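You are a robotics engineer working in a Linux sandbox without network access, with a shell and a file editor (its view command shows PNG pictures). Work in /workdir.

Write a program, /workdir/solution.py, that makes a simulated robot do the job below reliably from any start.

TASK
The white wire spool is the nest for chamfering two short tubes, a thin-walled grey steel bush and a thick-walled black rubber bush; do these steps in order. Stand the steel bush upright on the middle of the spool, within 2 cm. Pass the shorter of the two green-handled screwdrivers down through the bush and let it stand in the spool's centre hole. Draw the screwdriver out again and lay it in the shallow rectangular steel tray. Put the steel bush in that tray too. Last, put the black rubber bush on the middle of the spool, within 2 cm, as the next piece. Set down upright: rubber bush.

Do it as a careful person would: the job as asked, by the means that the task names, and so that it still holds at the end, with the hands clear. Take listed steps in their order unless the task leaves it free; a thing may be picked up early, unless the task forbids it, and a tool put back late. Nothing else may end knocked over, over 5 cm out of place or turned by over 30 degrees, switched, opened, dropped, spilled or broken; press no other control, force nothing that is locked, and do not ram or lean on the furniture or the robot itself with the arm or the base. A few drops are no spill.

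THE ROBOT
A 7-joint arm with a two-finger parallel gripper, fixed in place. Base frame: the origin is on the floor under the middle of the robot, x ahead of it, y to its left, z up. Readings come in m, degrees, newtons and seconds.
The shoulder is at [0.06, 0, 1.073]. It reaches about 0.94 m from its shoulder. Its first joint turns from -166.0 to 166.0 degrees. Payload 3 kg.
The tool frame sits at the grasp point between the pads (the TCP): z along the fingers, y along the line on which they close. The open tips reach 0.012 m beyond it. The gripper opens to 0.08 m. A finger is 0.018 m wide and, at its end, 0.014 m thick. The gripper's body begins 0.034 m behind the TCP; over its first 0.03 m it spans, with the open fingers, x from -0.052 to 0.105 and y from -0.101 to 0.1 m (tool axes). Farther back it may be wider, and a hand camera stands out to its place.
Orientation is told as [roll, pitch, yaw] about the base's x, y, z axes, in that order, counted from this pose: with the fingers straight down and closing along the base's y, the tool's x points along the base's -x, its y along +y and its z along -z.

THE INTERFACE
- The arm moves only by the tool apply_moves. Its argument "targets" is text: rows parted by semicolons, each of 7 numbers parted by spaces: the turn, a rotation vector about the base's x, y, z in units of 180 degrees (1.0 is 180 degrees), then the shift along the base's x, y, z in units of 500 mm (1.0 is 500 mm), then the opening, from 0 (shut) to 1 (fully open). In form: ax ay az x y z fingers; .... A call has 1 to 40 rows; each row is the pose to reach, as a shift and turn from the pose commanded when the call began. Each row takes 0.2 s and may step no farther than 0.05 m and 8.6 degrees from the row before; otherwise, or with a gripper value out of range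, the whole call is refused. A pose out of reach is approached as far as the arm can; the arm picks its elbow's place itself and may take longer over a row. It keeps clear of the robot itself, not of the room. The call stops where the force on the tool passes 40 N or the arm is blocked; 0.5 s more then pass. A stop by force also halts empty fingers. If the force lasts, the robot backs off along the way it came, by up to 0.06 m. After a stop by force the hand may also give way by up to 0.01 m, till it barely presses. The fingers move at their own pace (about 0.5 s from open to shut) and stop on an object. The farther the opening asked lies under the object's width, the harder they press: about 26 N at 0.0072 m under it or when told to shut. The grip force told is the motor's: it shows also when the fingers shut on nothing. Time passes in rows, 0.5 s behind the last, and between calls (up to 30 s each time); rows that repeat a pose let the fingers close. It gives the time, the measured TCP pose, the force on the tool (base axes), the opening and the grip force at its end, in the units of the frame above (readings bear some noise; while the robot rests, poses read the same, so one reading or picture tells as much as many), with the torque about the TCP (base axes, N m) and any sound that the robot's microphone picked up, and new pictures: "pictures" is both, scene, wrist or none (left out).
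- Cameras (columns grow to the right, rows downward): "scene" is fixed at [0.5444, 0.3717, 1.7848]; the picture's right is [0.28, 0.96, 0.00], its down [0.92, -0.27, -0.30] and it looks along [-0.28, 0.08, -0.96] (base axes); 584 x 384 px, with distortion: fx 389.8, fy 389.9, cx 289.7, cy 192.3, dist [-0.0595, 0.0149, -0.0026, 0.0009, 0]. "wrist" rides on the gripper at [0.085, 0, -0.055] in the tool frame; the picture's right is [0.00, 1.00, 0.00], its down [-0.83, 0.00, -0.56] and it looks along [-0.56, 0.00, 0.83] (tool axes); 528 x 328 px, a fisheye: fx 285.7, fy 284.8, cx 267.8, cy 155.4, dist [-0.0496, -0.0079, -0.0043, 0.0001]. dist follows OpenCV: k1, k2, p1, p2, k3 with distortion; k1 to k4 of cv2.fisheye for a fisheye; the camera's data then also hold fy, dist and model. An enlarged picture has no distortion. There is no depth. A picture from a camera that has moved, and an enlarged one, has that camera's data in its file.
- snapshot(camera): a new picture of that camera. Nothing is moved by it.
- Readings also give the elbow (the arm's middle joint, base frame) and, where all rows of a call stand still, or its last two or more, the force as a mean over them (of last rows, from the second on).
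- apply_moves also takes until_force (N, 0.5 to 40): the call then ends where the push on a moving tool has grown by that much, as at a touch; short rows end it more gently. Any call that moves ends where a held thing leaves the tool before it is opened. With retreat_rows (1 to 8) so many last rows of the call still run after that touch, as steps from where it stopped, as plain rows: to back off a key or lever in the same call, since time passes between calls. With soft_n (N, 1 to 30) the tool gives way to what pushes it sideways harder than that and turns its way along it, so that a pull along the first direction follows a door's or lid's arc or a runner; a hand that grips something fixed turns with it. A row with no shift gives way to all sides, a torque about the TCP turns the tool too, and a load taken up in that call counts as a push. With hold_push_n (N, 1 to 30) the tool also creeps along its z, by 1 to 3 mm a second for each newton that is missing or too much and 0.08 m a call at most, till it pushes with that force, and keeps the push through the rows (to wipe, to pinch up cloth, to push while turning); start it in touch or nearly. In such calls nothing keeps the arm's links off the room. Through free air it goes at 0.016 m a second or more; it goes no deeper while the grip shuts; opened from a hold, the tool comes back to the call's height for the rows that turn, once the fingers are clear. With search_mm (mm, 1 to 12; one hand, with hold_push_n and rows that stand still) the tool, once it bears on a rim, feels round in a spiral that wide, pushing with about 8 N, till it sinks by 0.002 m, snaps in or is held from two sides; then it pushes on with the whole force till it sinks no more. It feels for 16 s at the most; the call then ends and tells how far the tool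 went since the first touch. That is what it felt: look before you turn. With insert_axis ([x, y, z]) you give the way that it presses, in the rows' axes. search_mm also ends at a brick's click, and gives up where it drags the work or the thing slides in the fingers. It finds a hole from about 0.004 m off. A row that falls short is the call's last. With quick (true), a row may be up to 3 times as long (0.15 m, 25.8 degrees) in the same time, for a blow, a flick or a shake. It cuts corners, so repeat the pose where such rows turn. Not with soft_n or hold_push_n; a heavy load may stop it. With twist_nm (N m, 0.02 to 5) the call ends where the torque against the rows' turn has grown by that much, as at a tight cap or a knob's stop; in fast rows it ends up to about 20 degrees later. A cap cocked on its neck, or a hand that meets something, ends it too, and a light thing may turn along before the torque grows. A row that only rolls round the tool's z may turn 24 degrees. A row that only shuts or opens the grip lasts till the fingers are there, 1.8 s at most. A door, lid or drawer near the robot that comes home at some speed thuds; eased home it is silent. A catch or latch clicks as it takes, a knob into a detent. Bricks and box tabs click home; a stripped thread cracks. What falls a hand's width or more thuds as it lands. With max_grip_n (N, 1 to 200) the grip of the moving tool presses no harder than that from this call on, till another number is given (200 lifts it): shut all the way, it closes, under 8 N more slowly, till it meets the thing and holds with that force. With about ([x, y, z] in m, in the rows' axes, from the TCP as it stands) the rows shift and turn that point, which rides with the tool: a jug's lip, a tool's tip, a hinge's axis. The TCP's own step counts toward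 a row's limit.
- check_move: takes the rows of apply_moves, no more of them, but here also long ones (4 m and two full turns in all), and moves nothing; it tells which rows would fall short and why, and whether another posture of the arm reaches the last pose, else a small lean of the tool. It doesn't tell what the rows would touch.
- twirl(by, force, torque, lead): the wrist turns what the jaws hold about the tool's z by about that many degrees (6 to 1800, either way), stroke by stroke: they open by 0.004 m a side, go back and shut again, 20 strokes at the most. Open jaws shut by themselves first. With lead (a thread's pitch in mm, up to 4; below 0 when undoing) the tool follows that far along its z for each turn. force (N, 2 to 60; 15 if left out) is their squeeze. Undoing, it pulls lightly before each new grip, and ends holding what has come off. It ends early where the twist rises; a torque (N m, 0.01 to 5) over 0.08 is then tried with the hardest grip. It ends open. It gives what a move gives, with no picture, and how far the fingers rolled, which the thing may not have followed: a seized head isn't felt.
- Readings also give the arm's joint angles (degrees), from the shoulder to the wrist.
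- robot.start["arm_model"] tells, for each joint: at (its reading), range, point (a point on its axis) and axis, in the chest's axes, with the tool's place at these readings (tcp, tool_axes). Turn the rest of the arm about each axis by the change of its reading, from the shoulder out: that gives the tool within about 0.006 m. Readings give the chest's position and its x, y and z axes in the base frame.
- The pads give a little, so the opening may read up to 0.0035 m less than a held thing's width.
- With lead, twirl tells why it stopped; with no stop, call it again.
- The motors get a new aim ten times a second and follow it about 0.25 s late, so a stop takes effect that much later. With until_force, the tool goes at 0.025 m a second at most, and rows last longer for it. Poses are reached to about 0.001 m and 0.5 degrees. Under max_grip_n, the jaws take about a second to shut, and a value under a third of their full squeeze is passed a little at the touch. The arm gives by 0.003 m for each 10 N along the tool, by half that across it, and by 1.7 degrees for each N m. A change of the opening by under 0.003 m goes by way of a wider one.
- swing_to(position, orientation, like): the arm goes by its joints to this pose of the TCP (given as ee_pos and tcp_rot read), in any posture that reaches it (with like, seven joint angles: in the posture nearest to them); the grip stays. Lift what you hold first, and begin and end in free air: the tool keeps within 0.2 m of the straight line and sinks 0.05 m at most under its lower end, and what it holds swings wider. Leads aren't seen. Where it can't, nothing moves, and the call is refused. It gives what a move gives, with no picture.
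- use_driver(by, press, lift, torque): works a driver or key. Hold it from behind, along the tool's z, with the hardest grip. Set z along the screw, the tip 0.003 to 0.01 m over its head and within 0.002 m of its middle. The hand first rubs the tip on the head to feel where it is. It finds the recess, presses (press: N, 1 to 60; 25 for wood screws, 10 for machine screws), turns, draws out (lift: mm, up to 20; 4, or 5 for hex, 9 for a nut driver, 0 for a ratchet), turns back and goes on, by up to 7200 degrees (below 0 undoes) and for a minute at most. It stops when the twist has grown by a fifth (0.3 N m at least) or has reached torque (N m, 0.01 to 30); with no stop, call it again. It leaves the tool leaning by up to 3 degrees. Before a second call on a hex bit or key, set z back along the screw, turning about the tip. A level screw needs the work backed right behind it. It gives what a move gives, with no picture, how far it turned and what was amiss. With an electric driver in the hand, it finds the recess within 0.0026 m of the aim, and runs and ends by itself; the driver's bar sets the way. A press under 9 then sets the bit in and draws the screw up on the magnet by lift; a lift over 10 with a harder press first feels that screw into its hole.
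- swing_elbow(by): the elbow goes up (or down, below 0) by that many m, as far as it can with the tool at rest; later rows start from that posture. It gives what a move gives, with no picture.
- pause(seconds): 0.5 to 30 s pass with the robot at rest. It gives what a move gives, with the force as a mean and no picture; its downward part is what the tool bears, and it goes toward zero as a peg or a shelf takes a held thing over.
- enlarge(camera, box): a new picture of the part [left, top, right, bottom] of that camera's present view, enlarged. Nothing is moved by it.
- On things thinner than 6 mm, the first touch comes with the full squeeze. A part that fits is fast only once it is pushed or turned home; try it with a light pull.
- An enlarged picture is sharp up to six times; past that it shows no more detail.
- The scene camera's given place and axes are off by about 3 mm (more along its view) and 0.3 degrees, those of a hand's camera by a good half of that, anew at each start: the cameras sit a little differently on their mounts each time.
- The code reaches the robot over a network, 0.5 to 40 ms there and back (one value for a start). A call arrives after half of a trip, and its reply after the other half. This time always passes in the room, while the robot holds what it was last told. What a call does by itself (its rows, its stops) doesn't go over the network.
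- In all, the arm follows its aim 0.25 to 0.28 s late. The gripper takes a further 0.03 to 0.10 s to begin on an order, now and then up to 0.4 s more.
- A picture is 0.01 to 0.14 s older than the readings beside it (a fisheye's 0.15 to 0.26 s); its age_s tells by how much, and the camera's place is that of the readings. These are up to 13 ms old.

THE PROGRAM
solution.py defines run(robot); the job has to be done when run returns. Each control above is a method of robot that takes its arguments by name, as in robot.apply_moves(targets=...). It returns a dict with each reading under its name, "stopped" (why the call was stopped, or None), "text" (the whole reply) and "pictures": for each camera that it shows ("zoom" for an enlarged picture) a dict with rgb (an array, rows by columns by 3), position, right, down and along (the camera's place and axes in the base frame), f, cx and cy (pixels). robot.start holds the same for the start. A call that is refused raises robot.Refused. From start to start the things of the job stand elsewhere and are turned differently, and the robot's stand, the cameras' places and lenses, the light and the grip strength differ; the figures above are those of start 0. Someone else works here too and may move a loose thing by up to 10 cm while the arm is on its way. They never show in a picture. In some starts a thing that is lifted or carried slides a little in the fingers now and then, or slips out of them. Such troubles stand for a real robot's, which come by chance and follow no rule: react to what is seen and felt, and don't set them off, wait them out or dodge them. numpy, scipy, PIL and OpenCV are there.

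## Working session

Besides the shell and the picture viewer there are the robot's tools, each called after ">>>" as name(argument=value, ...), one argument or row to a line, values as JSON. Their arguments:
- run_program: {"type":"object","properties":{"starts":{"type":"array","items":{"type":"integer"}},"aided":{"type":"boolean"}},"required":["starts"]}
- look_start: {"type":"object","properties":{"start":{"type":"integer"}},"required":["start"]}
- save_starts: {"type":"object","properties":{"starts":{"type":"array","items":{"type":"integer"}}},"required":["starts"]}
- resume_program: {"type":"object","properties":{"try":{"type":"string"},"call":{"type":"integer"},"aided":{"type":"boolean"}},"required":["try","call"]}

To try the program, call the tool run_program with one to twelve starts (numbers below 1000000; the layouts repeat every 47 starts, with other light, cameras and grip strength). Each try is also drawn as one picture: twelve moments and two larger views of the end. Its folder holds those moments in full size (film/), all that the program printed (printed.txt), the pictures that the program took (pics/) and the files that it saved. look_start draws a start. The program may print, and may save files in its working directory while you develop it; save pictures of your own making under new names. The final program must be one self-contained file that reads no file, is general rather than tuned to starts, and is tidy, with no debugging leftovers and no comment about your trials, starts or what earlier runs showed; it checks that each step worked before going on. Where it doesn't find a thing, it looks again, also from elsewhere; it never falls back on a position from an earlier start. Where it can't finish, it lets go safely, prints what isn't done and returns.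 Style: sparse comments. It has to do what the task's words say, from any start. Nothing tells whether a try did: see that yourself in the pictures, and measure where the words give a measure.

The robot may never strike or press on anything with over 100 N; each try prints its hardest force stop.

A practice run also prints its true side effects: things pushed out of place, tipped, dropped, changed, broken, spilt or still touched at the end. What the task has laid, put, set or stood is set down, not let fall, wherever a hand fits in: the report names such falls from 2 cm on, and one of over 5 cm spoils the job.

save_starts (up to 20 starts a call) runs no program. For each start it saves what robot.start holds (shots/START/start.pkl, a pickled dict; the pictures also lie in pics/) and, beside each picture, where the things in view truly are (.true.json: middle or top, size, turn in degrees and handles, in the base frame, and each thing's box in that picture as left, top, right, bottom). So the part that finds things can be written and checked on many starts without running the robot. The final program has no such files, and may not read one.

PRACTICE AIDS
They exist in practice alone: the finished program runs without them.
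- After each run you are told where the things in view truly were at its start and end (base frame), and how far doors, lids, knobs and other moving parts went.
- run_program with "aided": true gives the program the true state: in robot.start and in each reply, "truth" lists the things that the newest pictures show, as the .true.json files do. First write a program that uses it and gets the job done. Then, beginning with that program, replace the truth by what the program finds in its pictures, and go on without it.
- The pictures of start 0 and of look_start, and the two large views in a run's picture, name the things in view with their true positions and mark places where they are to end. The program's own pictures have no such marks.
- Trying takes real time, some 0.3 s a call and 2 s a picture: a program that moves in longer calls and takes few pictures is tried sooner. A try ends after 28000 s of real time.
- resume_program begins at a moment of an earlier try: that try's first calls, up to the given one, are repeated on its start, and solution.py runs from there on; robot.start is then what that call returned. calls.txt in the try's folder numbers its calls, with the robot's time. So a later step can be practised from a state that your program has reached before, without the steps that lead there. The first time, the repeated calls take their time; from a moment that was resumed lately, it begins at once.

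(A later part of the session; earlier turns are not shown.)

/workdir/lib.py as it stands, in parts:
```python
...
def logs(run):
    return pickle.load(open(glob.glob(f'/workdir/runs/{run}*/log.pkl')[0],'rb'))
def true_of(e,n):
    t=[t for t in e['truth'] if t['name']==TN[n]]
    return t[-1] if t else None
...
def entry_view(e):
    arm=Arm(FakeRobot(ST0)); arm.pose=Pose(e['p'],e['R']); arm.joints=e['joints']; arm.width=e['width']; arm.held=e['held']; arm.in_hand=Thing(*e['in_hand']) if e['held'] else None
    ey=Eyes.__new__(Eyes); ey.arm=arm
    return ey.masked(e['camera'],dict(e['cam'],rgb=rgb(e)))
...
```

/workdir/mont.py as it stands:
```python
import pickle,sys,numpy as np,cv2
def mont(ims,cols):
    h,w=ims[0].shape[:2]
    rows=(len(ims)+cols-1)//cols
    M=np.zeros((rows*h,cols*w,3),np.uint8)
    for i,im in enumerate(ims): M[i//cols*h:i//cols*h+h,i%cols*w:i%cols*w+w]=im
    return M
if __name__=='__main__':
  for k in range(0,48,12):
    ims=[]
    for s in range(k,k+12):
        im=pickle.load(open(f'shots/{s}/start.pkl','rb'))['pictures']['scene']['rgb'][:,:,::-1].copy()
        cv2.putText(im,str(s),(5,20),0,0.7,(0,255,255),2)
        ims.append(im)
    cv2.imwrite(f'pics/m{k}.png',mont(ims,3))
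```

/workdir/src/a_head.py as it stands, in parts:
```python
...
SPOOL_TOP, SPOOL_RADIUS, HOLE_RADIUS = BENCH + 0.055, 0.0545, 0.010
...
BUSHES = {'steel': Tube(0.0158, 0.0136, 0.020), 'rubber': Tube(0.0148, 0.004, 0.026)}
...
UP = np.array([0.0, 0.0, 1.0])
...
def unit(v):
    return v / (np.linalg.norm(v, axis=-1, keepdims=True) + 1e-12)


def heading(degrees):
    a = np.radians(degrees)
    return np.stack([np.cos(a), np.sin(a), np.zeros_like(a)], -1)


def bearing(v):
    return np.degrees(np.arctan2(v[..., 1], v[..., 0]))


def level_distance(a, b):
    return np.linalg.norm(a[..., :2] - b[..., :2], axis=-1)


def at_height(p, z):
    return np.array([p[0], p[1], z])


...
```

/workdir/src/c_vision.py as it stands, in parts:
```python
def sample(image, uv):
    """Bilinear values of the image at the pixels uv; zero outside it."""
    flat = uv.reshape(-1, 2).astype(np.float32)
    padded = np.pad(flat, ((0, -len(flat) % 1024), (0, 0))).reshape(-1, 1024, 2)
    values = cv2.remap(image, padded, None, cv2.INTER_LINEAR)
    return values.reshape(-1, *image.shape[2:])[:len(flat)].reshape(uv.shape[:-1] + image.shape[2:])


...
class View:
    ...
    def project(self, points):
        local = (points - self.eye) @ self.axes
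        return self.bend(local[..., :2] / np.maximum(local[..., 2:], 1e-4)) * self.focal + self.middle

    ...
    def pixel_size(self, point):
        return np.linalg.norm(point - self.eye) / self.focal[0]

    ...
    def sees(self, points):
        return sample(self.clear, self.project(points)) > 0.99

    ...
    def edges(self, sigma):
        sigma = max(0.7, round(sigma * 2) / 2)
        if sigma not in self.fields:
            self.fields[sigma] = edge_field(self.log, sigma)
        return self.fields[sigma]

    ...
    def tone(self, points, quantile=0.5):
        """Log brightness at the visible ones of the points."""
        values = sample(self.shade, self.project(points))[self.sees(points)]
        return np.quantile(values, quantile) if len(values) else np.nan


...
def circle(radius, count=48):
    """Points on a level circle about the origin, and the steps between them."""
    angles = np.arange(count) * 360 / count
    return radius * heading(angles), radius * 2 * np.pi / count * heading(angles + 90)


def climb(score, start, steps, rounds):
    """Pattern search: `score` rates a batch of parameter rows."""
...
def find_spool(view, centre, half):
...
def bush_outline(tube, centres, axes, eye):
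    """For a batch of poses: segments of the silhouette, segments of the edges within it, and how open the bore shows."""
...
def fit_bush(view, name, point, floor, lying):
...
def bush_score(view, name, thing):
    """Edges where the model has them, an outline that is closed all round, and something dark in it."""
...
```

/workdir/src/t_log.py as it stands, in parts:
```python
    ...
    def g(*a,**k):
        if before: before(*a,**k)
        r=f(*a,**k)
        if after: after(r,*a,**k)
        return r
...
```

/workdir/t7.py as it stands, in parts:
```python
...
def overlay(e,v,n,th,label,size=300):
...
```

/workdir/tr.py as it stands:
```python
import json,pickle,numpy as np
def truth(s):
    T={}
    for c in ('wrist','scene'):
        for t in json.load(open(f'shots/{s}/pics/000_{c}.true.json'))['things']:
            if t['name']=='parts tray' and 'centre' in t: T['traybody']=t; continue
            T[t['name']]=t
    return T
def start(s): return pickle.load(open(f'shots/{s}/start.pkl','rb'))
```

View /workdir/pics/a.png

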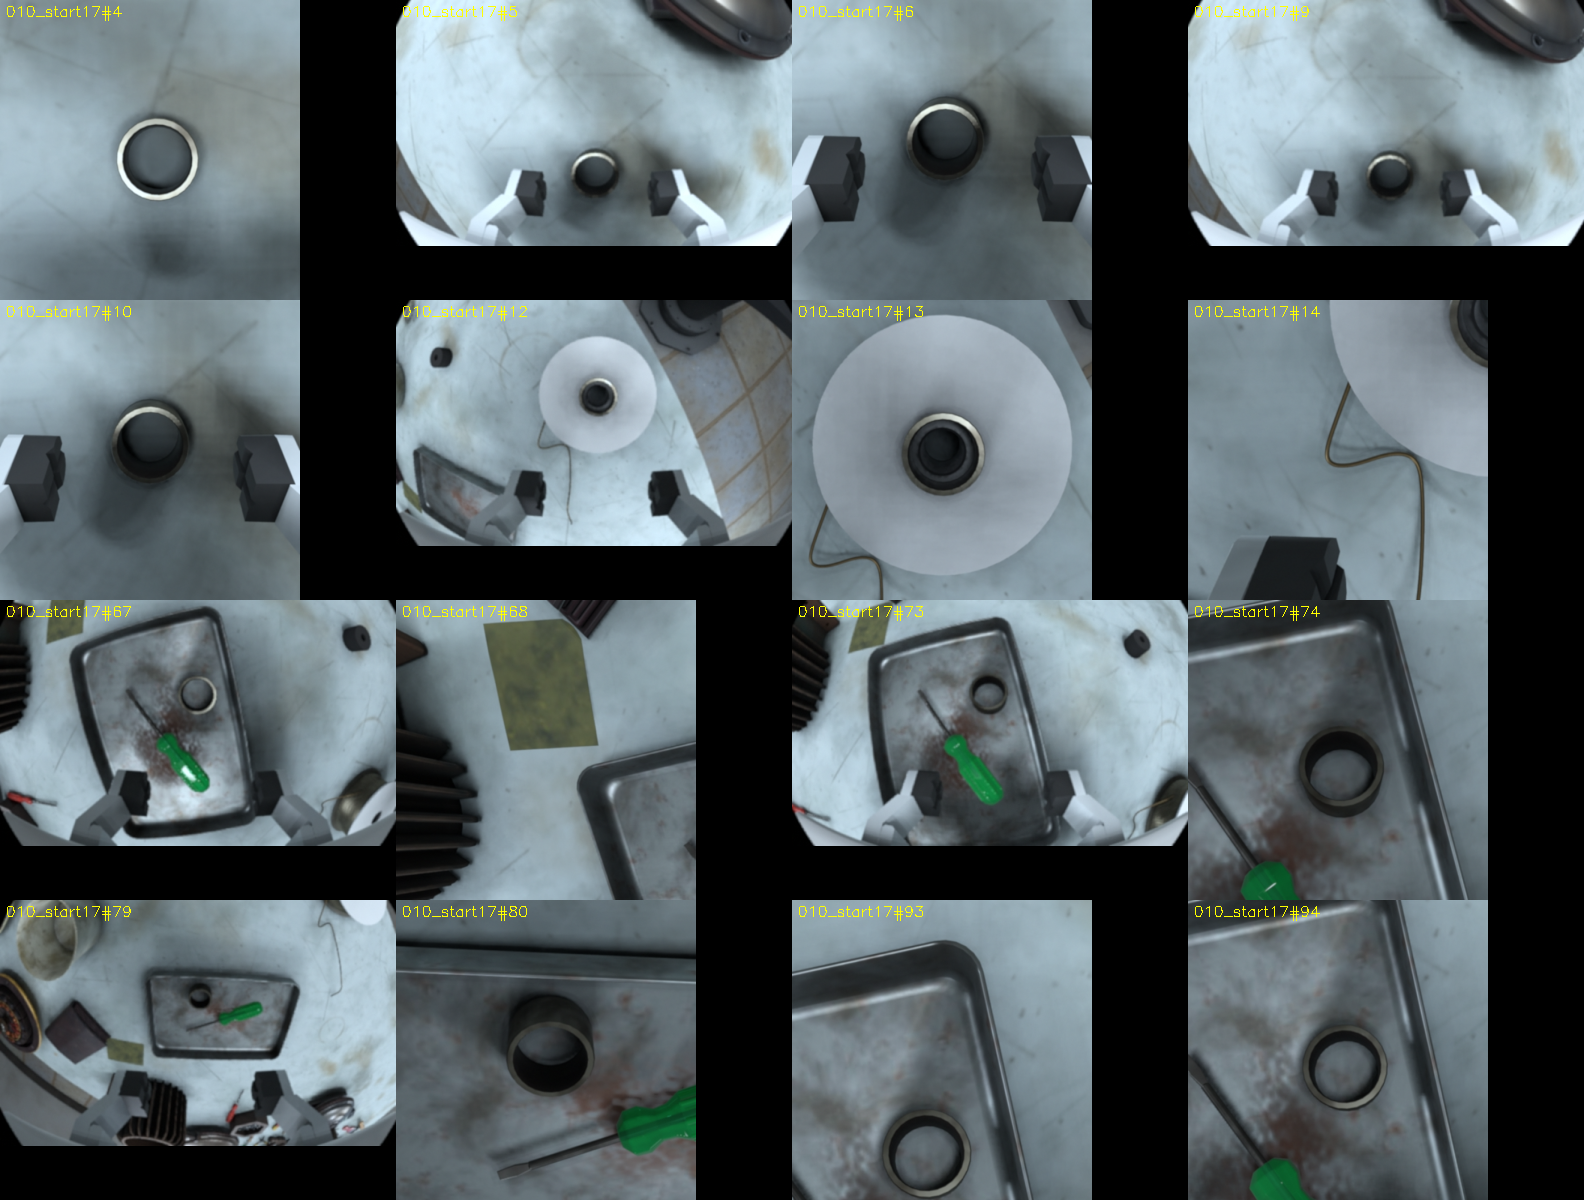

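```bash
cd /workdir && cat t7.py; cat > t12.py <<'EOF'
from lib import *
rows=[]
for run in sys.argv[1:]:
    L=logs(run)
    for i,e in enumerate(L):
        for p,f in e.get('spots',[]):
            who=None
            for n in BUSHES:
                t=true_of(e,n)
                if t and 'centre' in t and level_distance(np.array(t['centre']),p)<0.018 and e['held']!=n: who=(n,t)
            if not who: continue
            v=entry_view(e)
            if not v.sees(p[None])[0]: continue
            out=[]
            for name in BUSHES:
                for ly in (False,True):
                    th=fit_bush(v,name,p,f,ly); out.append((bush_score(v,name,th),name,ly,th))
            rb=max([o for o in out if o[1]=='rubber'],key=lambda o:o[0]); st=max([o for o in out if o[1]=='steel'],key=lambda o:o[0])
            th=rb[3]
            pts=bush_outline(BUSHES['rubber'],th.centre[None],th.axis[None],v.eye)[0][0][0]
            ins=th.centre+np.vstack([k*(pts-th.centre) for k in (0.2,0.35,0.5,0.65,0.8)])
            ar=th.centre+np.vstack([k*(pts-th.centre) for k in (1.5,1.9)])
            q=[v.tone(ins,x) for x in (.1,.3,.5,.7,.9)]
            uv=v.project(ins); g=np.linalg.norm(sample(v.edges(0.0005/v.pixel_size(p)),uv),axis=-1)
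            print(run,i,e['camera'][0],'true',who[0],who[1]['tilt'],'st %.2f%s rb %.2f%s'%(st[0],'UL'[st[2]],rb[0],'UL'[rb[2]]),'spread %.2f %.2f'%(q[4]-q[0],q[4]-q[1]),'around-med %.2f'%(v.tone(ar,.6)-q[2]),'edge %.2f'%g.mean(),'px %.2f'%(v.pixel_size(p)*1e3),'BAD' if (st[0]>rb[0])!=(who[0]=='steel') else '')
EOF
python t12.py 009_start1 010_start17 010_start2 010_start31 010_start6 > /tmp/t12.txt; grep -c . /tmp/t12.txt; grep "true rubber" /tmp/t12.txt; grep "true steel" /tmp/t12.txt | sort -k9,9n | awk '{ if ($8+0 < $10+0.12 || $6>20) print }'
```

```text
from lib import *
def overlay(e,v,n,th,label,size=300):
    c=v.project(th.centre); h=int(0.035/v.pixel_size(th.centre)); k=size/(2*h)
    M=np.array([[k,0,size/2-k*c[0]],[0,k,size/2-k*c[1]]])
    im=cv2.warpAffine(rgb(e)[:,:,::-1].copy(),M,(size,size),flags=cv2.INTER_CUBIC)
    im=np.clip(255*(im/255)**0.7,0,255).astype(np.uint8)
    for part,col in zip(bush_outline(BUSHES[n],th.centre[None],th.axis[None],v.eye)[:2],((0,0,255),(0,255,0))):
        for q in v.project(part[0][0]): cv2.circle(im,tuple(np.round((q-c)*k+size/2).astype(int).tolist()),1,col,-1)
    cv2.putText(im,label,(5,16),0,.5,(0,255,255),1)
    return im
if __name__=='__main__':
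  ims=[];rows=[]
  for run in sys.argv[1:]:
    L=logs(run)
    for i,e in enumerate(L):
        for p,f in e.get('spots',[]):
            v=entry_view(e); t0=time.time()
            s,n,th=best_bush(v,p,f); dt=time.time()-t0
            T={k:true_of(e,k) for k in BUSHES}
            real=[k for k in BUSHES if T[k] and np.linalg.norm(np.array(T[k]['centre'])-th.centre)<0.02]
            er=(th.centre-T[real[0]]['centre'])*1e3 if real else None
            rows.append((s,run,i,n,upright(th),real,er,dt,overlay(e,v,n,th,f'{run}#{i} {s:.2f} {n} {real}')))
  rows.sort(key=lambda r:-r[0])
  for r in rows: print('%.2f'%r[0],*r[1:7],'%.2fs'%r[7])
  tr=[r for r in rows if r[5]]; fa=[r for r in rows if not r[5]]
  cv2.imwrite('pics/a.png',mont([r[-1] for r in tr[-10:]+fa[:10]],5))
151
009_start1 0 s true rubber 0 st 0.41U rb 0.75U spread 0.80 0.18 around-med 1.10 edge 0.15 px 0.74 
009_start1 14 w true rubber 0 st 0.27U rb 0.68U spread 0.27 0.16 around-med 1.19 edge 0.10 px 0.49 
009_start1 28 w true rubber 0 st 0.25U rb 0.76U spread 0.34 0.07 around-med 1.16 edge 0.12 px 0.28 
009_start1 33 w true rubber 0 st 0.37U rb 0.68U spread 0.81 0.08 around-med 1.13 edge 0.11 px 0.26 
009_start1 42 s true rubber 0 st 0.40U rb 0.74U spread 0.76 0.17 around-med 1.10 edge 0.14 px 0.74 
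009_start1 73 w true rubber 0 st 0.29U rb 0.86U spread 0.66 0.06 around-med 0.91 edge 0.13 px 0.23 
009_start1 75 w true rubber 0 st 0.44U rb 0.72U spread 0.49 0.13 around-med 1.16 edge 0.14 px 0.26 
009_start1 78 w true rubber 1 st 0.21U rb 0.87U spread 0.37 0.04 around-med 1.41 edge 0.13 px 0.23 
010_start17 0 s true rubber 0 st 0.42U rb 0.75U spread 0.74 0.05 around-med 1.12 edge 0.14 px 0.80 
010_start17 89 s true rubber 0 st 0.42U rb 0.75U spread 0.73 0.05 around-med 1.12 edge 0.14 px 0.80 
010_start17 96 w true rubber 0 st 0.37U rb 0.72U spread 0.67 0.24 around-med 1.29 edge 0.12 px 0.23 
010_start17 97 w true rubber 0 st 0.36U rb 0.80U spread 0.71 0.38 around-med 1.55 edge 0.20 px 0.50 
010_start17 100 w true rubber 0 st 0.36U rb 0.79U spread 0.64 0.20 around-med 1.52 edge 0.13 px 0.23 
010_start17 124 s true rubber 0 st 0.26U rb 0.75U spread 0.46 0.02 around-med 1.36 edge 0.15 px 0.73 
010_start17 139 w true rubber 0 st 0.34U rb 0.81U spread 0.38 0.29 around-med 1.46 edge 0.13 px 1.27 
010_start17 148 s true rubber 0 st 0.26U rb 0.75U spread 0.46 0.02 around-med 1.36 edge 0.15 px 0.73 
010_start17 171 s true rubber 0 st 0.26U rb 0.75U spread 0.46 0.02 around-med 1.36 edge 0.15 px 0.73 
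010_start2 0 s true rubber 0 st 0.41U rb 0.76U spread 0.58 0.08 around-med 1.03 edge 0.14 px 0.68 
010_start2 43 w true rubber 0 st 0.31U rb 0.73U spread 0.59 0.13 around-med 1.12 edge 0.13 px 0.23 
010_start2 44 w true rubber 0 st 0.35U rb 0.77U spread 0.64 0.31 around-med 1.30 edge 0.22 px 0.46 
010_start2 47 w true rubber 0 st 0.33U rb 0.83U spread 0.40 0.15 around-med 1.36 edge 0.11 px 0.23 
010_start31 0 s true rubber 0 st 0.29U rb 0.75U spread 0.57 0.03 around-med 1.13 edge 0.15 px 0.68 
010_start31 75 w true rubber 0 st 0.27U rb 0.75U spread 0.14 0.04 around-med 1.18 edge 0.11 px 0.40 
010_start31 76 w true rubber 0 st 0.23L rb 0.71U spread 0.15 0.04 around-med 1.18 edge 0.11 px 0.36 
010_start6 0 s true rubber 0 st 0.42U rb 0.75U spread 0.70 0.03 around-med 1.12 edge 0.16 px 0.80 
010_start6 70 w true rubber 0 st 0.38U rb 0.82U spread 0.74 0.54 around-med 1.32 edge 0.12 px 0.23 
010_start6 72 w true rubber 0 st 0.38U rb 0.85U spread 0.60 0.51 around-med 1.50 edge 0.13 px 0.25 
010_start6 80 w true rubber 0 st 0.38U rb 0.80U spread 0.73 0.36 around-med 1.48 edge 0.12 px 0.23 
010_start6 92 w true rubber 0 st 0.38U rb 0.77U spread 0.68 0.58 around-med 1.44 edge 0.12 px 0.72 
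010_start6 97 w true rubber 0 st 0.34U rb 0.84U spread 0.94 0.04 around-med 1.35 edge 0.10 px 0.29 
009_start1 45 w true steel 0 st 0.52U rb 0.43U spread 1.45 0.89 around-med 0.84 edge 0.33 px 0.23 
009_start1 47 w true steel 0 st 0.60U rb 0.50U spread 0.99 0.47 around-med 0.69 edge 0.23 px 0.23 
009_start1 48 w true steel 0 st 0.42U rb 0.34U spread 1.33 0.71 around-med 0.87 edge 0.33 px 0.49 
009_start1 51 w true steel 1 st 0.56U rb 0.50U spread 0.76 0.50 around-med 1.38 edge 0.29 px 0.23 
009_start1 71 w true steel 0 st 0.53U rb 0.43U spread 1.57 1.06 around-med 1.00 edge 0.35 px 0.23 
010_start17 10 w true steel 0 st 0.42U rb 0.44U spread 1.02 0.38 around-med 0.59 edge 0.27 px 0.26 BAD
010_start17 110 w true steel 0 st 0.39U rb 0.43U spread 1.16 0.49 around-med 0.35 edge 0.29 px 0.23 BAD
010_start17 116 w true steel 0 st 0.45U rb 0.48U spread 1.29 0.77 around-med 0.05 edge 0.31 px 0.22 BAD
010_start17 125 s true steel 0 st 0.56U rb 0.45U spread 1.32 0.45 around-med 0.34 edge 0.29 px 0.81 
010_start17 127 w true steel 0 st 0.35U rb 0.43U spread 1.33 0.53 around-med 0.33 edge 0.27 px 0.24 BAD
010_start17 13 w true steel 0 st 0.41U rb 0.42U spread 0.95 0.69 around-med 1.38 edge 0.35 px 0.23 BAD
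010_start17 133 w true steel 0 st 0.39U rb 0.40U spread 1.90 1.56 around-med 0.22 edge 0.35 px 0.23 BAD
010_start17 136 w true steel 0 st 0.38U rb 0.40U spread 1.98 1.61 around-med 0.29 edge 0.36 px 0.24 BAD
010_start17 140 w true steel 0 st 0.38U rb 0.46U spread 1.29 0.34 around-med 0.17 edge 0.19 px 0.22 BAD
010_start17 149 s true steel 0 st 0.56U rb 0.45U spread 1.33 0.46 around-med 0.34 edge 0.29 px 0.81 
010_start17 151 w true steel 0 st 0.38U rb 0.41U spread 1.86 1.55 around-med 0.58 edge 0.37 px 0.23 BAD
010_start17 152 w true steel 0 st 0.29U rb 0.42U spread 1.94 1.55 around-med 0.59 edge 0.40 px 0.24 BAD
010_start17 157 w true steel 0 st 0.31U rb 0.48U spread 1.23 0.33 around-med 0.28 edge 0.23 px 0.23 BAD
010_start17 163 w true steel 0 st 0.46U rb 0.46U spread 1.44 0.87 around-med 0.72 edge 0.29 px 0.22 BAD
010_start17 172 s true steel 0 st 0.56U rb 0.45U spread 1.32 0.46 around-med 0.34 edge 0.30 px 0.81 
010_start17 6 w true steel 0 st 0.43U rb 0.45U spread 0.95 0.42 around-med 0.62 edge 0.25 px 0.26 BAD
010_start17 62 w true steel 0 st 0.45U rb 0.43U spread 1.28 0.90 around-med 1.76 edge 0.29 px 0.23 
010_start17 74 w true steel 0 st 0.31U rb 0.47U spread 1.27 0.34 around-med 0.26 edge 0.22 px 0.23 BAD
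010_start17 80 w true steel 0 st 0.44U rb 0.48U spread 1.47 0.90 around-med 0.70 edge 0.29 px 0.22 BAD
010_start17 90 s true steel 0 st 0.56U rb 0.45U spread 1.33 0.46 around-med 0.34 edge 0.29 px 0.81 
010_start17 94 w true steel 0 st 0.50U rb 0.48U spread 1.14 0.31 around-med 0.15 edge 0.30 px 0.23 
010_start2 16 w true steel 0 st 0.51U rb 0.46U spread 1.34 1.09 around-med 1.28 edge 0.36 px 0.23 
010_start2 38 w true steel 0 st 0.58U rb 0.53U spread 0.83 0.77 around-med 1.75 edge 0.26 px 0.26 
010_start2 57 w true steel 0 st 0.35U rb 0.35U spread 1.10 0.78 around-med 0.56 edge 0.38 px 0.23 
010_start31 101 w true steel 90 st 0.60L rb 0.25L spread 1.43 1.11 around-med 1.12 edge 0.37 px 0.23 
010_start31 104 w true steel 90 st 0.60L rb 0.25L spread 1.44 1.09 around-med 1.12 edge 0.38 px 0.23 
010_start31 107 w true steel 90 st 0.61L rb 0.24L spread 1.45 1.10 around-med 1.10 edge 0.38 px 0.23 
010_start31 110 w true steel 90 st 0.60L rb 0.25L spread 1.36 1.02 around-med 1.12 edge 0.38 px 0.23 
010_start31 113 w true steel 90 st 0.60L rb 0.25L spread 1.41 1.07 around-med 1.13 edge 0.37 px 0.23 
010_start31 116 w true steel 90 st 0.59L rb 0.26U spread 1.03 0.71 around-med 1.06 edge 0.38 px 0.23 
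010_start31 119 w true steel 90 st 0.59L rb 0.27L spread 0.98 0.65 around-med 1.09 edge 0.39 px 0.23 
010_start31 122 w true steel 90 st 0.60L rb 0.25L spread 1.42 1.10 around-med 1.11 edge 0.37 px 0.23 
010_start31 125 w true steel 90 st 0.60L rb 0.25U spread 0.99 0.72 around-med 1.06 edge 0.38 px 0.23 
010_start31 128 w true steel 90 st 0.59L rb 0.25L spread 1.07 0.73 around-med 1.11 edge 0.35 px 0.23 
010_start31 131 w true steel 90 st 0.60L rb 0.25L spread 1.32 0.94 around-med 1.12 edge 0.38 px 0.23 
010_start31 134 w true steel 90 st 0.59L rb 0.25L spread 1.42 1.07 around-med 1.12 edge 0.37 px 0.23 
010_start31 137 w true steel 90 st 0.60L rb 0.24L spread 1.41 1.09 around-med 1.11 edge 0.37 px 0.23 
010_start31 140 w true steel 90 st 0.60L rb 0.25L spread 1.43 1.09 around-med 1.11 edge 0.37 px 0.23 
010_start31 26 w true steel 1 st 0.55U rb 0.45U spread 1.02 0.84 around-med 1.51 edge 0.28 px 0.30 
010_start31 29 w true steel 1 st 0.58U rb 0.46U spread 1.02 0.84 around-med 1.51 edge 0.27 px 0.31 
010_start31 32 w true steel 1 st 0.57U rb 0.46U spread 1.06 0.84 around-med 1.51 edge 0.28 px 0.31 
010_start31 38 w true steel 1 st 0.58U rb 0.47U spread 1.05 0.83 around-med 1.49 edge 0.28 px 0.31 
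010_start31 43 w true steel 1 st 0.46U rb 0.41U spread 1.84 1.70 around-med 1.89 edge 0.34 px 0.23 
010_start31 60 w true steel 90 st 0.23L rb 0.18U spread 0.72 0.42 around-med 0.76 edge 0.34 px 0.25 
010_start31 66 w true steel 90 st 0.27L rb 0.24L spread 1.37 0.94 around-med 1.12 edge 0.40 px 0.24 
010_start31 67 w true steel 90 st 0.51L rb 0.27U spread 1.45 1.01 around-med 1.13 edge 0.41 px 0.24 
010_start31 69 w true steel 90 st 0.21U rb 0.23U spread 1.15 0.81 around-med 1.19 edge 0.36 px 0.24 BAD
010_start31 77 w true steel 90 st 0.46L rb 0.27U spread 1.52 1.14 around-med 0.74 edge 0.39 px 0.22 
010_start31 80 w true steel 90 st 0.62L rb 0.24L spread 1.25 0.96 around-med 0.94 edge 0.40 px 0.23 
010_start31 83 w true steel 90 st 0.60L rb 0.25L spread 1.38 1.03 around-med 1.12 edge 0.37 px 0.23 
010_start31 86 w true steel 90 st 0.60L rb 0.27L spread 0.99 0.67 around-med 1.09 edge 0.36 px 0.23 
010_start31 89 w true steel 90 st 0.59L rb 0.25L spread 1.40 1.07 around-med 1.12 edge 0.37 px 0.23 
010_start31 92 w true steel 90 st 0.59L rb 0.25L spread 1.42 1.09 around-med 1.13 edge 0.38 px 0.23 
010_start31 95 w true steel 90 st 0.60L rb 0.25L spread 1.40 1.09 around-med 1.12 edge 0.37 px 0.23 
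010_start31 98 w true steel 90 st 0.60L rb 0.27L spread 1.18 0.81 around-med 1.11 edge 0.36 px 0.23 
010_start6 16 w true steel 0 st 0.45U rb 0.35U spread 1.20 0.97 around-med 1.60 edge 0.34 px 0.23 
010_start6 20 w true steel 0 st 0.41U rb 0.34U spread 1.31 0.96 around-med 1.24 edge 0.37 px 0.23 
010_start6 3 s true steel 0 st 0.56U rb 0.47U spread 0.54 0.17 around-med 0.69 edge 0.29 px 0.78 
010_start6 41 w true steel 0 st 0.43U rb 0.41U spread 1.10 0.84 around-med 1.21 edge 0.36 px 0.23 
010_start6 6 w true steel 0 st 0.49U rb 0.38U spread 0.88 0.30 around-med 1.01 edge 0.21 px 0.23 
010_start6 68 w true steel 0 st 0.48U rb 0.42U spread 1.41 0.84 around-med 0.91 edge 0.34 px 0.23 
010_start6 84 w true steel 0 st 0.40U rb 0.42U spread 1.19 0.56 around-med 0.79 edge 0.34 px 0.23 BAD
010_start6 90 w true steel 0 st 0.35U rb 0.41U spread 0.96 0.51 around-med 0.98 edge 0.31 px 0.23 BAD
010_start6 98 w true steel 0 st 0.42U rb 0.32U spread 0.94 0.43 around-med 0.59 edge 0.30 px 0.22 
```

```bash
cd /workdir && cat > t13.py <<'EOF'
from t7 import *
ims=[]
for a in sys.argv[1:]:
    if '_' in a: run=a; L=logs(run); continue
    e=L[int(a)]; v=entry_view(e); t=np.array(true_of(e,'steel')['centre'])
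    p,f=min(e['spots'],key=lambda s:level_distance(s[0],t))
    th=fit_bush(v,'steel',p,f,true_of(e,'steel')['tilt']>45)
    ims.append(overlay(e,v,'steel',th,'%s %.2f %s'%(a,bush_score(v,'steel',th),((th.centre-t)*1e3).round(1)[:2])))
    print(a,(p-t)*1e3)
cv2.imwrite('pics/a.png',mont(ims,5))
EOF
python t13.py 010_start17 74 152 157 127 110 140 133 6 13 62 010_start2 57 010_start6 84 90 010_start31 60 69
```

```text
74 [ 6.004 -1.725  1.   ]
152 [14.73  -2.545  1.   ]
157 [ 4.73  -0.545  1.   ]
127 [2.73  5.455 1.   ]
110 [2.505 3.33  1.   ]
140 [ 4.73  -2.545  1.   ]
133 [ 0.73  -0.545  1.   ]
6 [-0.67  -2.545  5.   ]
13 [-1.01   0.219  5.   ]
62 [-1.714  0.947  5.   ]
57 [-2.101 -0.81   1.   ]
84 [-2.749 -0.205  1.   ]
90 [-0.749  5.795  1.   ]
60 [ 5.92  -9.458  0.   ]
69 [12.92  -6.258  0.   ]
```

View /workdir/pics/a.png

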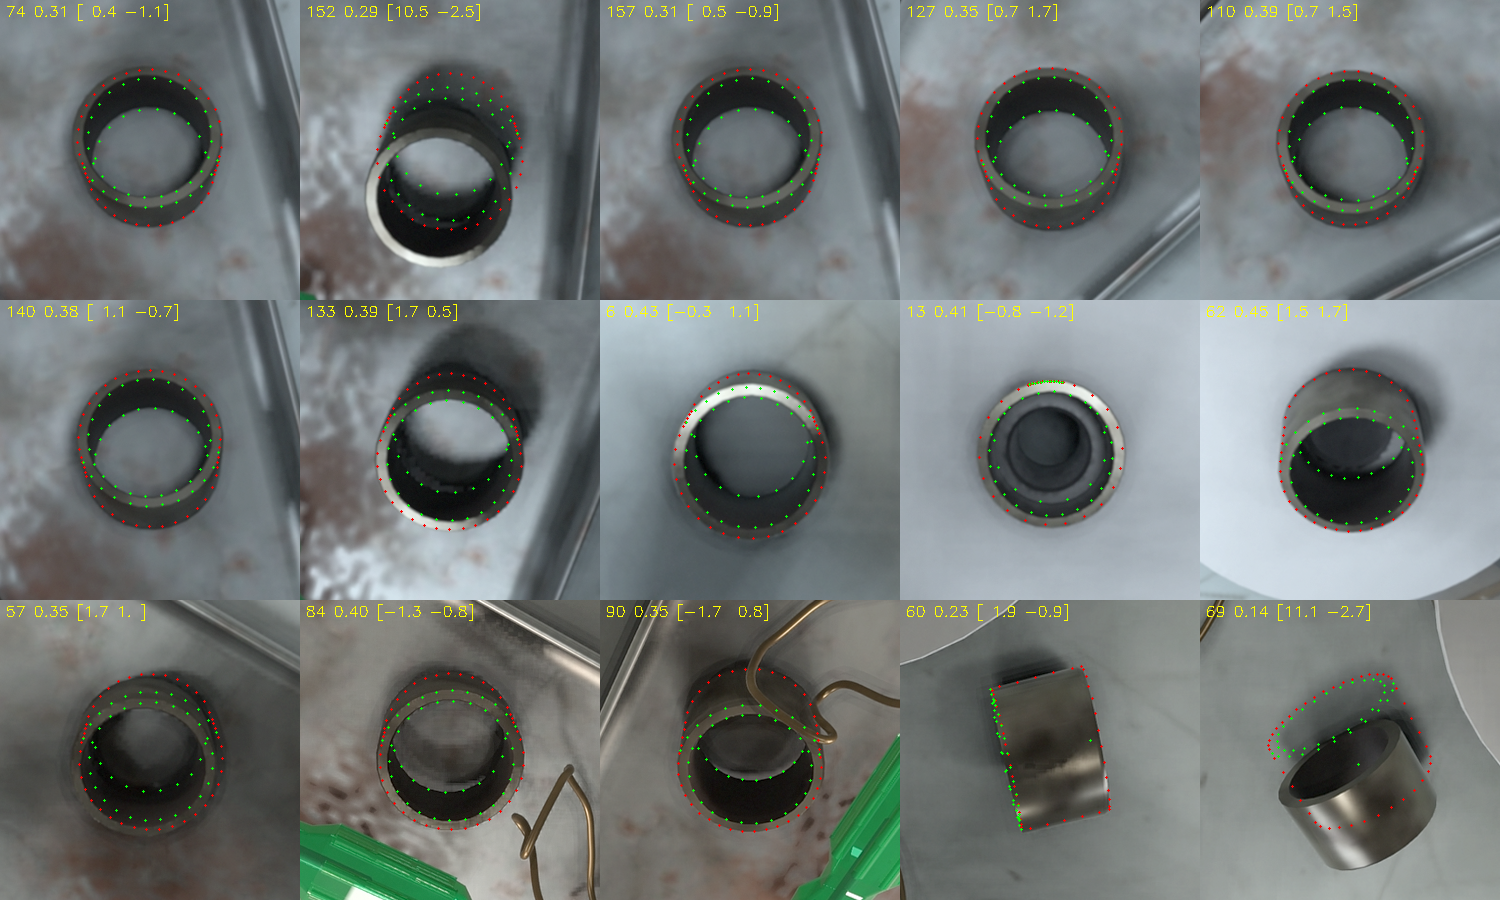

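```bash
cd /workdir && cat > t14.py <<'EOF'
from lib import *
for run in sys.argv[1:]:
    L=logs(run); A=[];b=[];lab=[]
    for i,e in enumerate(L):
        if e['camera']!='wrist': continue
        for p,f in e.get('spots',[]):
            for n in BUSHES:
                t=true_of(e,n)
                if t and 'centre' in t and t['tilt']<2 and level_distance(np.array(t['centre']),p)<0.009 and e['held']!=n:
                    v=entry_view(e); th=fit_bush(v,n,p,f,False); er=(th.centre-t['centre'])[:2]
                    ray=th.centre-v.eye; P=np.c_[np.eye(2),-ray[:2]/ray[2]]
                    A.append(np.c_[P@e['R'],-P@np.cross(np.eye(3),ray).T@e['R']*-1]); b.append(er); lab.append((i,n))
    A=np.array(A);b=np.array(b)
    for k in (3,6):
        pr=np.diag([1/.002]*3+[1/.003]*3)[:k,:k]
        x=np.linalg.lstsq(np.vstack([A[:,:,:k].reshape(-1,k)/.0006,pr]),np.r_[b.ravel()/.0006,np.zeros(k)],rcond=None)[0]
        r=np.linalg.norm(b-A[:,:,:k]@x,axis=1)*1e3
        print(run,len(b),k,'raw med %.1f max %.1f'%(np.median(np.linalg.norm(b,axis=1))*1e3,np.linalg.norm(b,axis=1).max()*1e3),'x',x*1e3,'res med %.1f p90 %.1f max %.1f'%(np.median(r),np.quantile(r,.9),r.max()),lab[np.argmax(r)])
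EOF
python t14.py 009_start1 010_start17 010_start2 010_start31 010_start6
```

```text
009_start1 17 3 raw med 1.0 max 1.8 x [-1.797  0.329  2.805] res med 0.7 p90 1.0 max 1.3 (45, 'steel')
009_start1 17 6 raw med 1.0 max 1.8 x [-1.54   0.247  2.824 -0.472 -1.219  0.041] res med 0.7 p90 1.0 max 1.3 (45, 'steel')
010_start17 29 3 raw med 1.9 max 4.0 x [1.601 0.055 0.728] res med 0.7 p90 1.5 max 2.1 (20, 'steel')
010_start17 29 6 raw med 1.9 max 4.0 x [ 1.331 -0.529  0.651 -2.331  1.351 -1.778] res med 0.7 p90 1.4 max 2.1 (20, 'steel')
010_start2 12 3 raw med 1.4 max 2.5 x [-0.768  0.34  -0.358] res med 0.9 p90 1.6 max 2.5 (57, 'steel')
010_start2 12 6 raw med 1.4 max 2.5 x [-0.498  0.183 -0.362 -0.832 -1.289 -0.345] res med 0.9 p90 1.6 max 2.5 (57, 'steel')
010_start31 16 3 raw med 2.3 max 5.8 x [-2.158 -1.729  3.009] res med 0.8 p90 1.3 max 1.4 (75, 'rubber')
010_start31 16 6 raw med 2.3 max 5.8 x [-1.844 -1.023  2.395  1.739  1.073  5.502] res med 0.6 p90 1.0 max 1.2 (6, 'steel')
010_start6 24 3 raw med 1.8 max 3.1 x [-1.133  1.319  2.12 ] res med 1.1 p90 1.8 max 2.1 (20, 'steel')
010_start6 24 6 raw med 1.8 max 3.1 x [-1.304  0.927  2.115 -2.801  1.017  0.935] res med 1.1 p90 1.5 max 2.1 (20, 'steel')
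```

```bash
cd /workdir && cat > t15.py <<'EOF'
from lib import *
D={'009_start1':[-1.797,0.329,2.805],'010_start17':[1.601,0.055,0.728],'010_start2':[-0.768,0.34,-0.358],'010_start31':[-2.158,-1.729,3.009],'010_start6':[-1.133,1.319,2.12]}
def ring_centre(view,centre,radius):
    pts,steps=circle(radius,32)
    ticks=np.linspace(-0.005,0.005,21)
    def score(x):
        c=np.c_[x,[SPOOL_TOP]*len(x)][:,None]
        g=0.0012
        out,ins=(sample(view.shade,view.project(c+pts*(1+s*g/radius))) for s in (1,-1))
        return np.tanh((out-ins)/1.0).mean(1)
    grid=centre[:2]+np.stack(np.meshgrid(ticks,ticks),-1).reshape(-1,2)
    b=climb(score,grid[np.argmax(score(grid))],[.0003]*2,2)
    return at_height(b,SPOOL_TOP),score(b[None])[0]
for run in D:
    L=logs(run)
    for i,e in enumerate(L):
        if e['camera']!='wrist' or e['zoom']: continue
        t=true_of(e,'spool')
        if not t: continue
        c=np.array(t.get('centre',t.get('top'))); c[2]=SPOOL_TOP
        v=entry_view(e); v.eye=v.eye-e['R']@np.array(D[run])*1e-3
        if not v.sees(c[None])[0] or np.linalg.norm(c-v.eye)>0.3: continue
        r=find_spool(v,c,0.05)
        if not r or r[0][0]<0.25: continue
        th=r[0][1]; h,s=ring_centre(v,th.centre,HOLE_RADIUS)
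        ray=unit(c-v.eye); a=unit(ray*[1,1,0]); b=np.cross(UP,a)
        f=lambda p:np.array([(p-c)@a,(p-c)@b])*1e3
        print(run,i,'obl %2.0f d %.2f'%(np.degrees(np.arccos(-ray[2])),np.linalg.norm(c-v.eye)),'score %.2f'%r[0][0],'rim',f(th.centre).round(1),'hole %.2f'%s,f(h).round(1) if s>.3 else '')
EOF
python t15.py
```

```text
009_start1 2 obl 28 d 0.19 score 0.40 rim [-2.7 -0.3] hole 0.79 [-0.3 -0. ]
009_start1 3 obl 29 d 0.19 score 0.40 rim [-2.6  0. ] hole 0.86 [-0.1 -0.2]
009_start1 4 obl 60 d 0.25 score 0.44 rim [1.  0.9] hole 0.72 [ 1.6 -0.8]
009_start1 7 obl 34 d 0.22 score 0.43 rim [-2.6  0.1] hole 0.83 [ 0.3 -0.6]
009_start1 13 obl 42 d 0.17 score 0.41 rim [0.7 1.9] hole 0.45 [ 0.8 -0.6]
009_start1 20 obl 59 d 0.25 score 0.53 rim [-1.2 -1.6] hole 0.72 [ 1.4 -0.5]
009_start1 27 obl 28 d 0.25 score 0.44 rim [-2.2 -0.2] hole 0.81 [-0.1 -1.2]
009_start1 32 obl 37 d 0.28 score 0.45 rim [-2.  -0.4] hole 0.79 [ 0.8 -1. ]
009_start1 44 obl 52 d 0.20 score 0.45 rim [-3.4  0.8] hole 0.82 [1.2 0. ]
009_start1 49 obl 27 d 0.16 score 0.42 rim [-2.8 -0.2] hole 0.83 [-0.2  0.4]
009_start1 50 obl 17 d 0.20 score 0.37 rim [-2.9 -0.5] hole 0.32 [-0.5  2. ]
009_start1 57 obl 71 d 0.16 score 0.37 rim [-7.5  0. ] hole 0.27 
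009_start1 66 obl 27 d 0.20 score 0.30 rim [-3.3 -0.5] hole 0.19 
009_start1 72 obl 57 d 0.27 score 0.51 rim [-3.2  1.3] hole 0.72 [2.1 0.6]
009_start1 77 obl  5 d 0.21 score 0.31 rim [-2.3 -1.2] hole 0.27 
010_start17 2 obl 28 d 0.19 score 0.41 rim [-4.4  0.2] hole 0.77 [-2.  -0.1]
010_start17 12 obl  5 d 0.20 score 0.38 rim [-2.3  1.5] hole 0.45 [0.1 0.2]
010_start17 19 obl 26 d 0.20 score 0.40 rim [-4.5  0. ] hole 0.31 [-1.1 -0.2]
010_start17 25 obl 35 d 0.20 score 0.34 rim [ 2.5 -1.6] hole 0.18 
010_start17 28 obl 35 d 0.20 score 0.32 rim [3.4 1.8] hole 0.23 
010_start17 31 obl 35 d 0.20 score 0.37 rim [-3.6  0.4] hole 0.23 
010_start17 34 obl 35 d 0.20 score 0.38 rim [-3.7  0.5] hole 0.23 
010_start17 37 obl 35 d 0.20 score 0.36 rim [-3.5  0.4] hole 0.22 
010_start17 42 obl  7 d 0.20 score 0.38 rim [-1.   0.3] hole 0.71 [1.6 0.1]
010_start17 48 obl 34 d 0.20 score 0.32 rim [3.4 1.8] hole 0.20 
010_start17 52 obl 70 d 0.15 score 0.45 rim [-8.5 -0.8] hole 0.32 [-8.   2.9]
010_start17 54 obl 22 d 0.23 score 0.33 rim [-4.1 -1.1] hole 0.20 
010_start17 56 obl 23 d 0.23 score 0.35 rim [-3.9 -1.1] hole 0.20 
010_start17 61 obl 28 d 0.20 score 0.32 rim [-3.7 -0.9] hole 0.21 
010_start17 99 obl 27 d 0.20 score 0.39 rim [-3.7 -0.5] hole 0.31 [-8.9 -1. ]
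010_start2 2 obl 29 d 0.19 score 0.52 rim [-3.2  0.5] hole 0.83 [-1.5  0.6]
010_start2 6 obl 36 d 0.15 score 0.50 rim [-2.6  0.6] hole 0.86 [-1.   0.7]
010_start2 7 obl 28 d 0.20 score 0.46 rim [-2.6  0.5] hole 0.34 [-0.5  0.9]
010_start2 15 obl  7 d 0.20 score 0.45 rim [-2.8 -0.3] hole 0.68 [-1.4 -0.4]
010_start2 21 obl 16 d 0.20 score 0.48 rim [-2.9  0.4] hole 0.69 [-1.6  0. ]
010_start2 28 obl 82 d 0.14 score 0.74 rim [-3.  -1.2] hole 0.30 
010_start2 30 obl 23 d 0.23 score 0.38 rim [-2.3 -1.9] hole 0.21 
010_start2 34 obl 52 d 0.25 score 0.65 rim [-6.3 -1.7] hole 0.23 
010_start2 35 obl  4 d 0.20 score 0.45 rim [ 0.  -0.2] hole 0.61 [ 1.  -0.4]
010_start2 37 obl 19 d 0.16 score 0.45 rim [-0.7  0.1] hole 0.31 [3.  0.4]
010_start2 45 obl 36 d 0.15 score 0.56 rim [-2.8 -1.7] hole 0.80 [-1.4 -2. ]
010_start2 46 obl 28 d 0.20 score 0.43 rim [-3.7 -0.8] hole 0.27 
010_start31 3 obl 29 d 0.19 score 0.37 rim [-4.2 -0.5] hole 0.84 [-1.3 -0.8]
010_start31 11 obl  5 d 0.19 score 0.34 rim [0.1 3.5] hole 0.90 [0.9 0.9]
010_start31 15 obl 36 d 0.15 score 0.41 rim [-3.8 -0.6] hole 0.84 [-1.1  0.1]
010_start31 16 obl 28 d 0.21 score 0.34 rim [-4.  -0.2] hole 0.22 
010_start31 31 obl 35 d 0.20 score 0.34 rim [-1.9 -2.1] hole 0.19 
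010_start31 42 obl 16 d 0.20 score 0.36 rim [-1.9  0.9] hole 0.50 [1.  1.8]
010_start31 49 obl 71 d 0.16 score 0.48 rim [-0.5  1.3] hole 0.23 
010_start31 51 obl 23 d 0.23 score 0.31 rim [-1.8 -0.1] hole 0.21 
010_start31 56 obl 27 d 0.20 score 0.37 rim [-2.4  0.2] hole 0.34 [2.5 2.8]
010_start31 65 obl 41 d 0.17 score 0.35 rim [-1.6 -1.1] hole 0.82 [ 0.8 -0.1]
010_start31 68 obl 29 d 0.15 score 0.37 rim [-1.3 -2.3] hole 0.79 [ 0.4 -0.5]
010_start31 82 obl 49 d 0.20 score 0.42 rim [-4.4 -2. ] hole 0.72 [ 0.1 -1.8]
010_start31 85 obl 48 d 0.20 score 0.44 rim [-4.1 -1.8] hole 0.72 [ 0.3 -1.7]
010_start31 88 obl 48 d 0.20 score 0.44 rim [-3.9 -1.8] hole 0.73 [ 0.6 -1.8]
010_start31 91 obl 48 d 0.20 score 0.44 rim [-3.8 -2.1] hole 0.72 [ 0.6 -1.6]
010_start31 94 obl 48 d 0.20 score 0.43 rim [-4.1 -2. ] hole 0.72 [ 0.2 -1.6]
010_start31 97 obl 48 d 0.20 score 0.43 rim [-3.8 -2.1] hole 0.72 [ 0.6 -2.1]
010_start31 100 obl 48 d 0.19 score 0.43 rim [-3.9 -2. ] hole 0.72 [ 0.9 -1.9]
010_start31 103 obl 48 d 0.20 score 0.42 rim [-4.1 -2. ] hole 0.72 [ 0.2 -1.8]
010_start31 106 obl 48 d 0.19 score 0.44 rim [-3.7 -1.7] hole 0.71 [ 0.7 -1.7]
010_start31 109 obl 48 d 0.20 score 0.44 rim [-3.9 -1.8] hole 0.72 [ 0.5 -1.5]
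010_start31 112 obl 48 d 0.20 score 0.43 rim [-3.9 -2. ] hole 0.71 [ 0.5 -1.7]
010_start31 115 obl 49 d 0.20 score 0.44 rim [-4.5 -2.1] hole 0.74 [-0.6 -2. ]
010_start31 118 obl 48 d 0.20 score 0.43 rim [-3.6 -1.9] hole 0.72 [ 0.9 -1.8]
010_start31 121 obl 48 d 0.20 score 0.43 rim [-3.9 -2. ] hole 0.72 [ 0.5 -1.9]
010_start31 124 obl 48 d 0.20 score 0.43 rim [-3.9 -1.6] hole 0.72 [ 0.8 -1.6]
010_start31 127 obl 48 d 0.20 score 0.44 rim [-5.  -1.7] hole 0.73 [-0.8 -1.6]
010_start31 130 obl 49 d 0.20 score 0.43 rim [-3.9 -1.7] hole 0.72 [ 0.7 -1.7]
010_start31 133 obl 48 d 0.20 score 0.43 rim [-4.1 -2.1] hole 0.72 [ 0.3 -1.8]
010_start31 136 obl 48 d 0.20 score 0.43 rim [-3.9 -2. ] hole 0.71 [ 0.5 -1.7]
010_start31 139 obl 48 d 0.20 score 0.42 rim [-4.4 -2. ] hole 0.72 [ 0.  -1.7]
010_start6 4 obl 17 d 0.19 score 0.35 rim [-2.5  2.3] hole 0.92 [-1.   0.9]
010_start6 7 obl 43 d 0.11 score 0.35 rim [-1.8  0.3] hole 0.43 [ 0.2 -0.1]
010_start6 8 obl 28 d 0.16 score 0.45 rim [-3.4  1.1] hole 0.90 [-1.3  1.4]
010_start6 9 obl 17 d 0.20 score 0.33 rim [-1.8 -1.4] hole 0.41 [-0.8  1.9]
010_start6 11 obl 28 d 0.20 score 0.31 rim [-3.5  0.2] hole 0.17 
010_start6 13 obl 36 d 0.15 score 0.30 rim [-3.7 -0.1] hole 0.17 
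010_start6 14 obl 35 d 0.15 score 0.35 rim [-3.8  1.5] hole 0.82 [0.4 1.9]
010_start6 15 obl 27 d 0.20 score 0.35 rim [-3.2  0.3] hole 0.19 
010_start6 19 obl  6 d 0.20 score 0.33 rim [-2.3 -1.7] hole 0.52 [-0.8 -1.3]
010_start6 26 obl 36 d 0.20 score 0.32 rim [ 2.6 -1.5] hole 0.27 
010_start6 29 obl 36 d 0.20 score 0.31 rim [ 2.8 -0.8] hole 0.26 
010_start6 32 obl 36 d 0.20 score 0.32 rim [-3.8 -0.8] hole 0.22 
010_start6 35 obl 36 d 0.20 score 0.32 rim [3.2 0.6] hole 0.25 
010_start6 40 obl  7 d 0.20 score 0.33 rim [ 0.5 -2.2] hole 0.45 [-1.7 -3. ]
010_start6 46 obl 35 d 0.20 score 0.30 rim [-2.2 -1.5] hole 0.24 
010_start6 49 obl 36 d 0.20 score 0.29 rim [ 3.1 -0.1] hole 0.26 
010_start6 52 obl 36 d 0.20 score 0.30 rim [-3.8 -2.1] hole 0.21 
010_start6 56 obl 69 d 0.16 score 0.41 rim [-7.3 -0.9] hole 0.27 
010_start6 58 obl 23 d 0.23 score 0.33 rim [-3.4 -0.6] hole 0.24 
010_start6 63 obl 28 d 0.20 score 0.34 rim [-3.2 -0.4] hole 0.21 
010_start6 65 obl 36 d 0.15 score 0.31 rim [-3.3 -1. ] hole 0.21 
010_start6 66 obl 69 d 0.20 score 0.51 rim [0.4 0.2] hole 0.74 [ 3.1 -0.1]
010_start6 67 obl 56 d 0.23 score 0.43 rim [-0.2  0.5] hole 0.85 [ 2.7 -0.6]
010_start6 76 obl 24 d 0.29 score 0.59 rim [0.7 2.5] hole 0.46 [1.1 0.3]
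010_start6 78 obl 35 d 0.15 score 0.44 rim [-2.4 -0.9] hole 0.89 [ 0.2 -0.7]
010_start6 79 obl 27 d 0.20 score 0.36 rim [-2.3 -0.3] hole 0.32 [-6.6  2.1]
010_start6 82 obl 49 d 0.22 score 0.49 rim [-2.  -1.3] hole 0.33 [-2.4  4.3]
010_start6 89 obl 39 d 0.16 score 0.38 rim [-0.2 -1.4] hole 0.29 
010_start6 96 obl 17 d 0.23 score 0.52 rim [-1.9  1.1] hole 0.25 
```

```bash
cd /workdir && cat > t16.py <<'EOF'
from lib import *
D={'009_start1':([-1.797,0.329,2.805],[2,77,50]),'010_start17':([1.601,0.055,0.728],[2,12,42]),'010_start2':([-0.768,0.34,-0.358],[2,15,35]),'010_start31':([-2.158,-1.729,3.009],[3,11,42]),'010_start6':([-1.133,1.319,2.12],[4,19,40])}
for run,(d,idx) in D.items():
    L=logs(run)
    for i in idx:
        e=L[i]; t=true_of(e,'spool')
        c=np.array(t.get('centre',t.get('top'))); c[2]=SPOOL_TOP
        v=entry_view(e); v.eye=v.eye-e['R']@np.array(d)*1e-3
        ray=unit(c-v.eye); a0=bearing(ray)
        out=[]
        for rs in (np.arange(0.046,0.062,0.0002),np.arange(0.006,0.013,0.0002)):
          o=[]
          for a in range(0,360,45):
            pts=c+rs[:,None,None]*heading(a0+a+np.linspace(-6,6,7))
            s=sample(v.log,v.project(pts)).mean(1); g=np.linalg.norm(np.gradient(s,axis=0),axis=1)
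            o.append(rs[np.argmax(g)]*1e3)
          out.append(np.array(o).round(1))
        print(run,i,'obl %2.0f'%np.degrees(np.arccos(-ray[2])),*out,'mean %.1f'%out[0].mean())
print(t)
EOF
python t16.py
```

```text
009_start1 2 obl 28 [56.2 56.8 56.2 56.6 57.4 56.6 56.  56.4] [10.  10.4 10.4 10.4 10.2 10.6 10.4 10.2] mean 56.5
009_start1 77 obl  5 [56.  56.6 57.  57.  56.8 56.4 56.  56. ] [10.4  6.   6.   6.   6.   6.   6.8 10.8] mean 56.5
009_start1 50 obl 17 [55.2 55.8 56.2 56.8 57.2 57.  56.4 55.8] [12.2 10.  10.  12.  10.  11.2 12.8 12. ] mean 56.3
010_start17 2 obl 28 [54.6 54.8 56.4 58.  58.8 57.8 56.8 55.4] [ 6.8  8.   9.2 11.  11.8 11.  10.   8.8] mean 56.6
010_start17 12 obl  5 [56.4 56.8 56.8 57.2 56.6 56.4 55.8 56.2] [10.2 10.4 11.  10.2  9.8 10.2  8.6 10. ] mean 56.5
010_start17 42 obl  7 [58.6 58.  56.6 55.6 55.2 55.6 56.6 57.8] [11.8 11.2  9.8  8.6  8.8  8.8  9.2 10.8] mean 56.8
010_start2 2 obl 29 [54.6 55.4 56.2 57.2 57.6 56.4 55.4 54.6] [ 7.6  9.4 10.2 10.8 11.  10.4  8.6  7.8] mean 55.9
010_start2 15 obl  7 [54.8 54.8 55.4 56.6 57.2 57.  56.2 55.2] [11.6 11.8 12.4 10.8 11.2 11.  10.2  9.2] mean 55.9
010_start2 35 obl  4 [57.2 56.6 55.4 54.6 54.2 55.  56.2 57.2] [11.2 10.8  9.8 12.   9.8 10.4 10.4 11.4] mean 55.8
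010_start31 3 obl 29 [57.4 55.4 55.6 56.8 58.6 58.  57.6 57.2] [ 7.8  9.   9.2 10.2 10.8 11.8 10.6  9. ] mean 57.1
010_start31 11 obl  5 [57.  57.8 57.8 57.  55.8 55.6 55.6 56.4] [10.6 12.  11.   9.6  9.4  8.4  8.6 10.2] mean 56.6
010_start31 42 obl 16 [57.2 57.8 57.8 57.  56.  55.4 55.4 56.2] [11.2 12.8 11.8 10.2  8.8  8.  11.   8.8] mean 56.6
010_start6 4 obl 17 [55.4 56.4 57.4 57.8 57.4 56.6 55.8 55.4] [ 8.  10.2 11.2 11.   9.8  9.6  8.8  7.8] mean 56.5
010_start6 19 obl  6 [56.4 56.  55.6 55.8 56.6 57.2 57.4 57. ] [10.4 11.6 12.2 10.2 10.6 10.8 11.2 10.8] mean 56.5
010_start6 40 obl  7 [55.6 55.6 56.4 57.4 57.8 57.4 56.6 56.2] [ 9.2  9.8 10.6 11.2 11.4 11.  11.8 12.8] mean 56.6
{'name': 'winding wire spool', 'centre': [0.251, 0.437, 0.787], 'size': [0.112, 0.107, 0.055], 'yaw': -175.0, 'tilt': 0, 'foot_top_z': [0.76, 0.815]}
```

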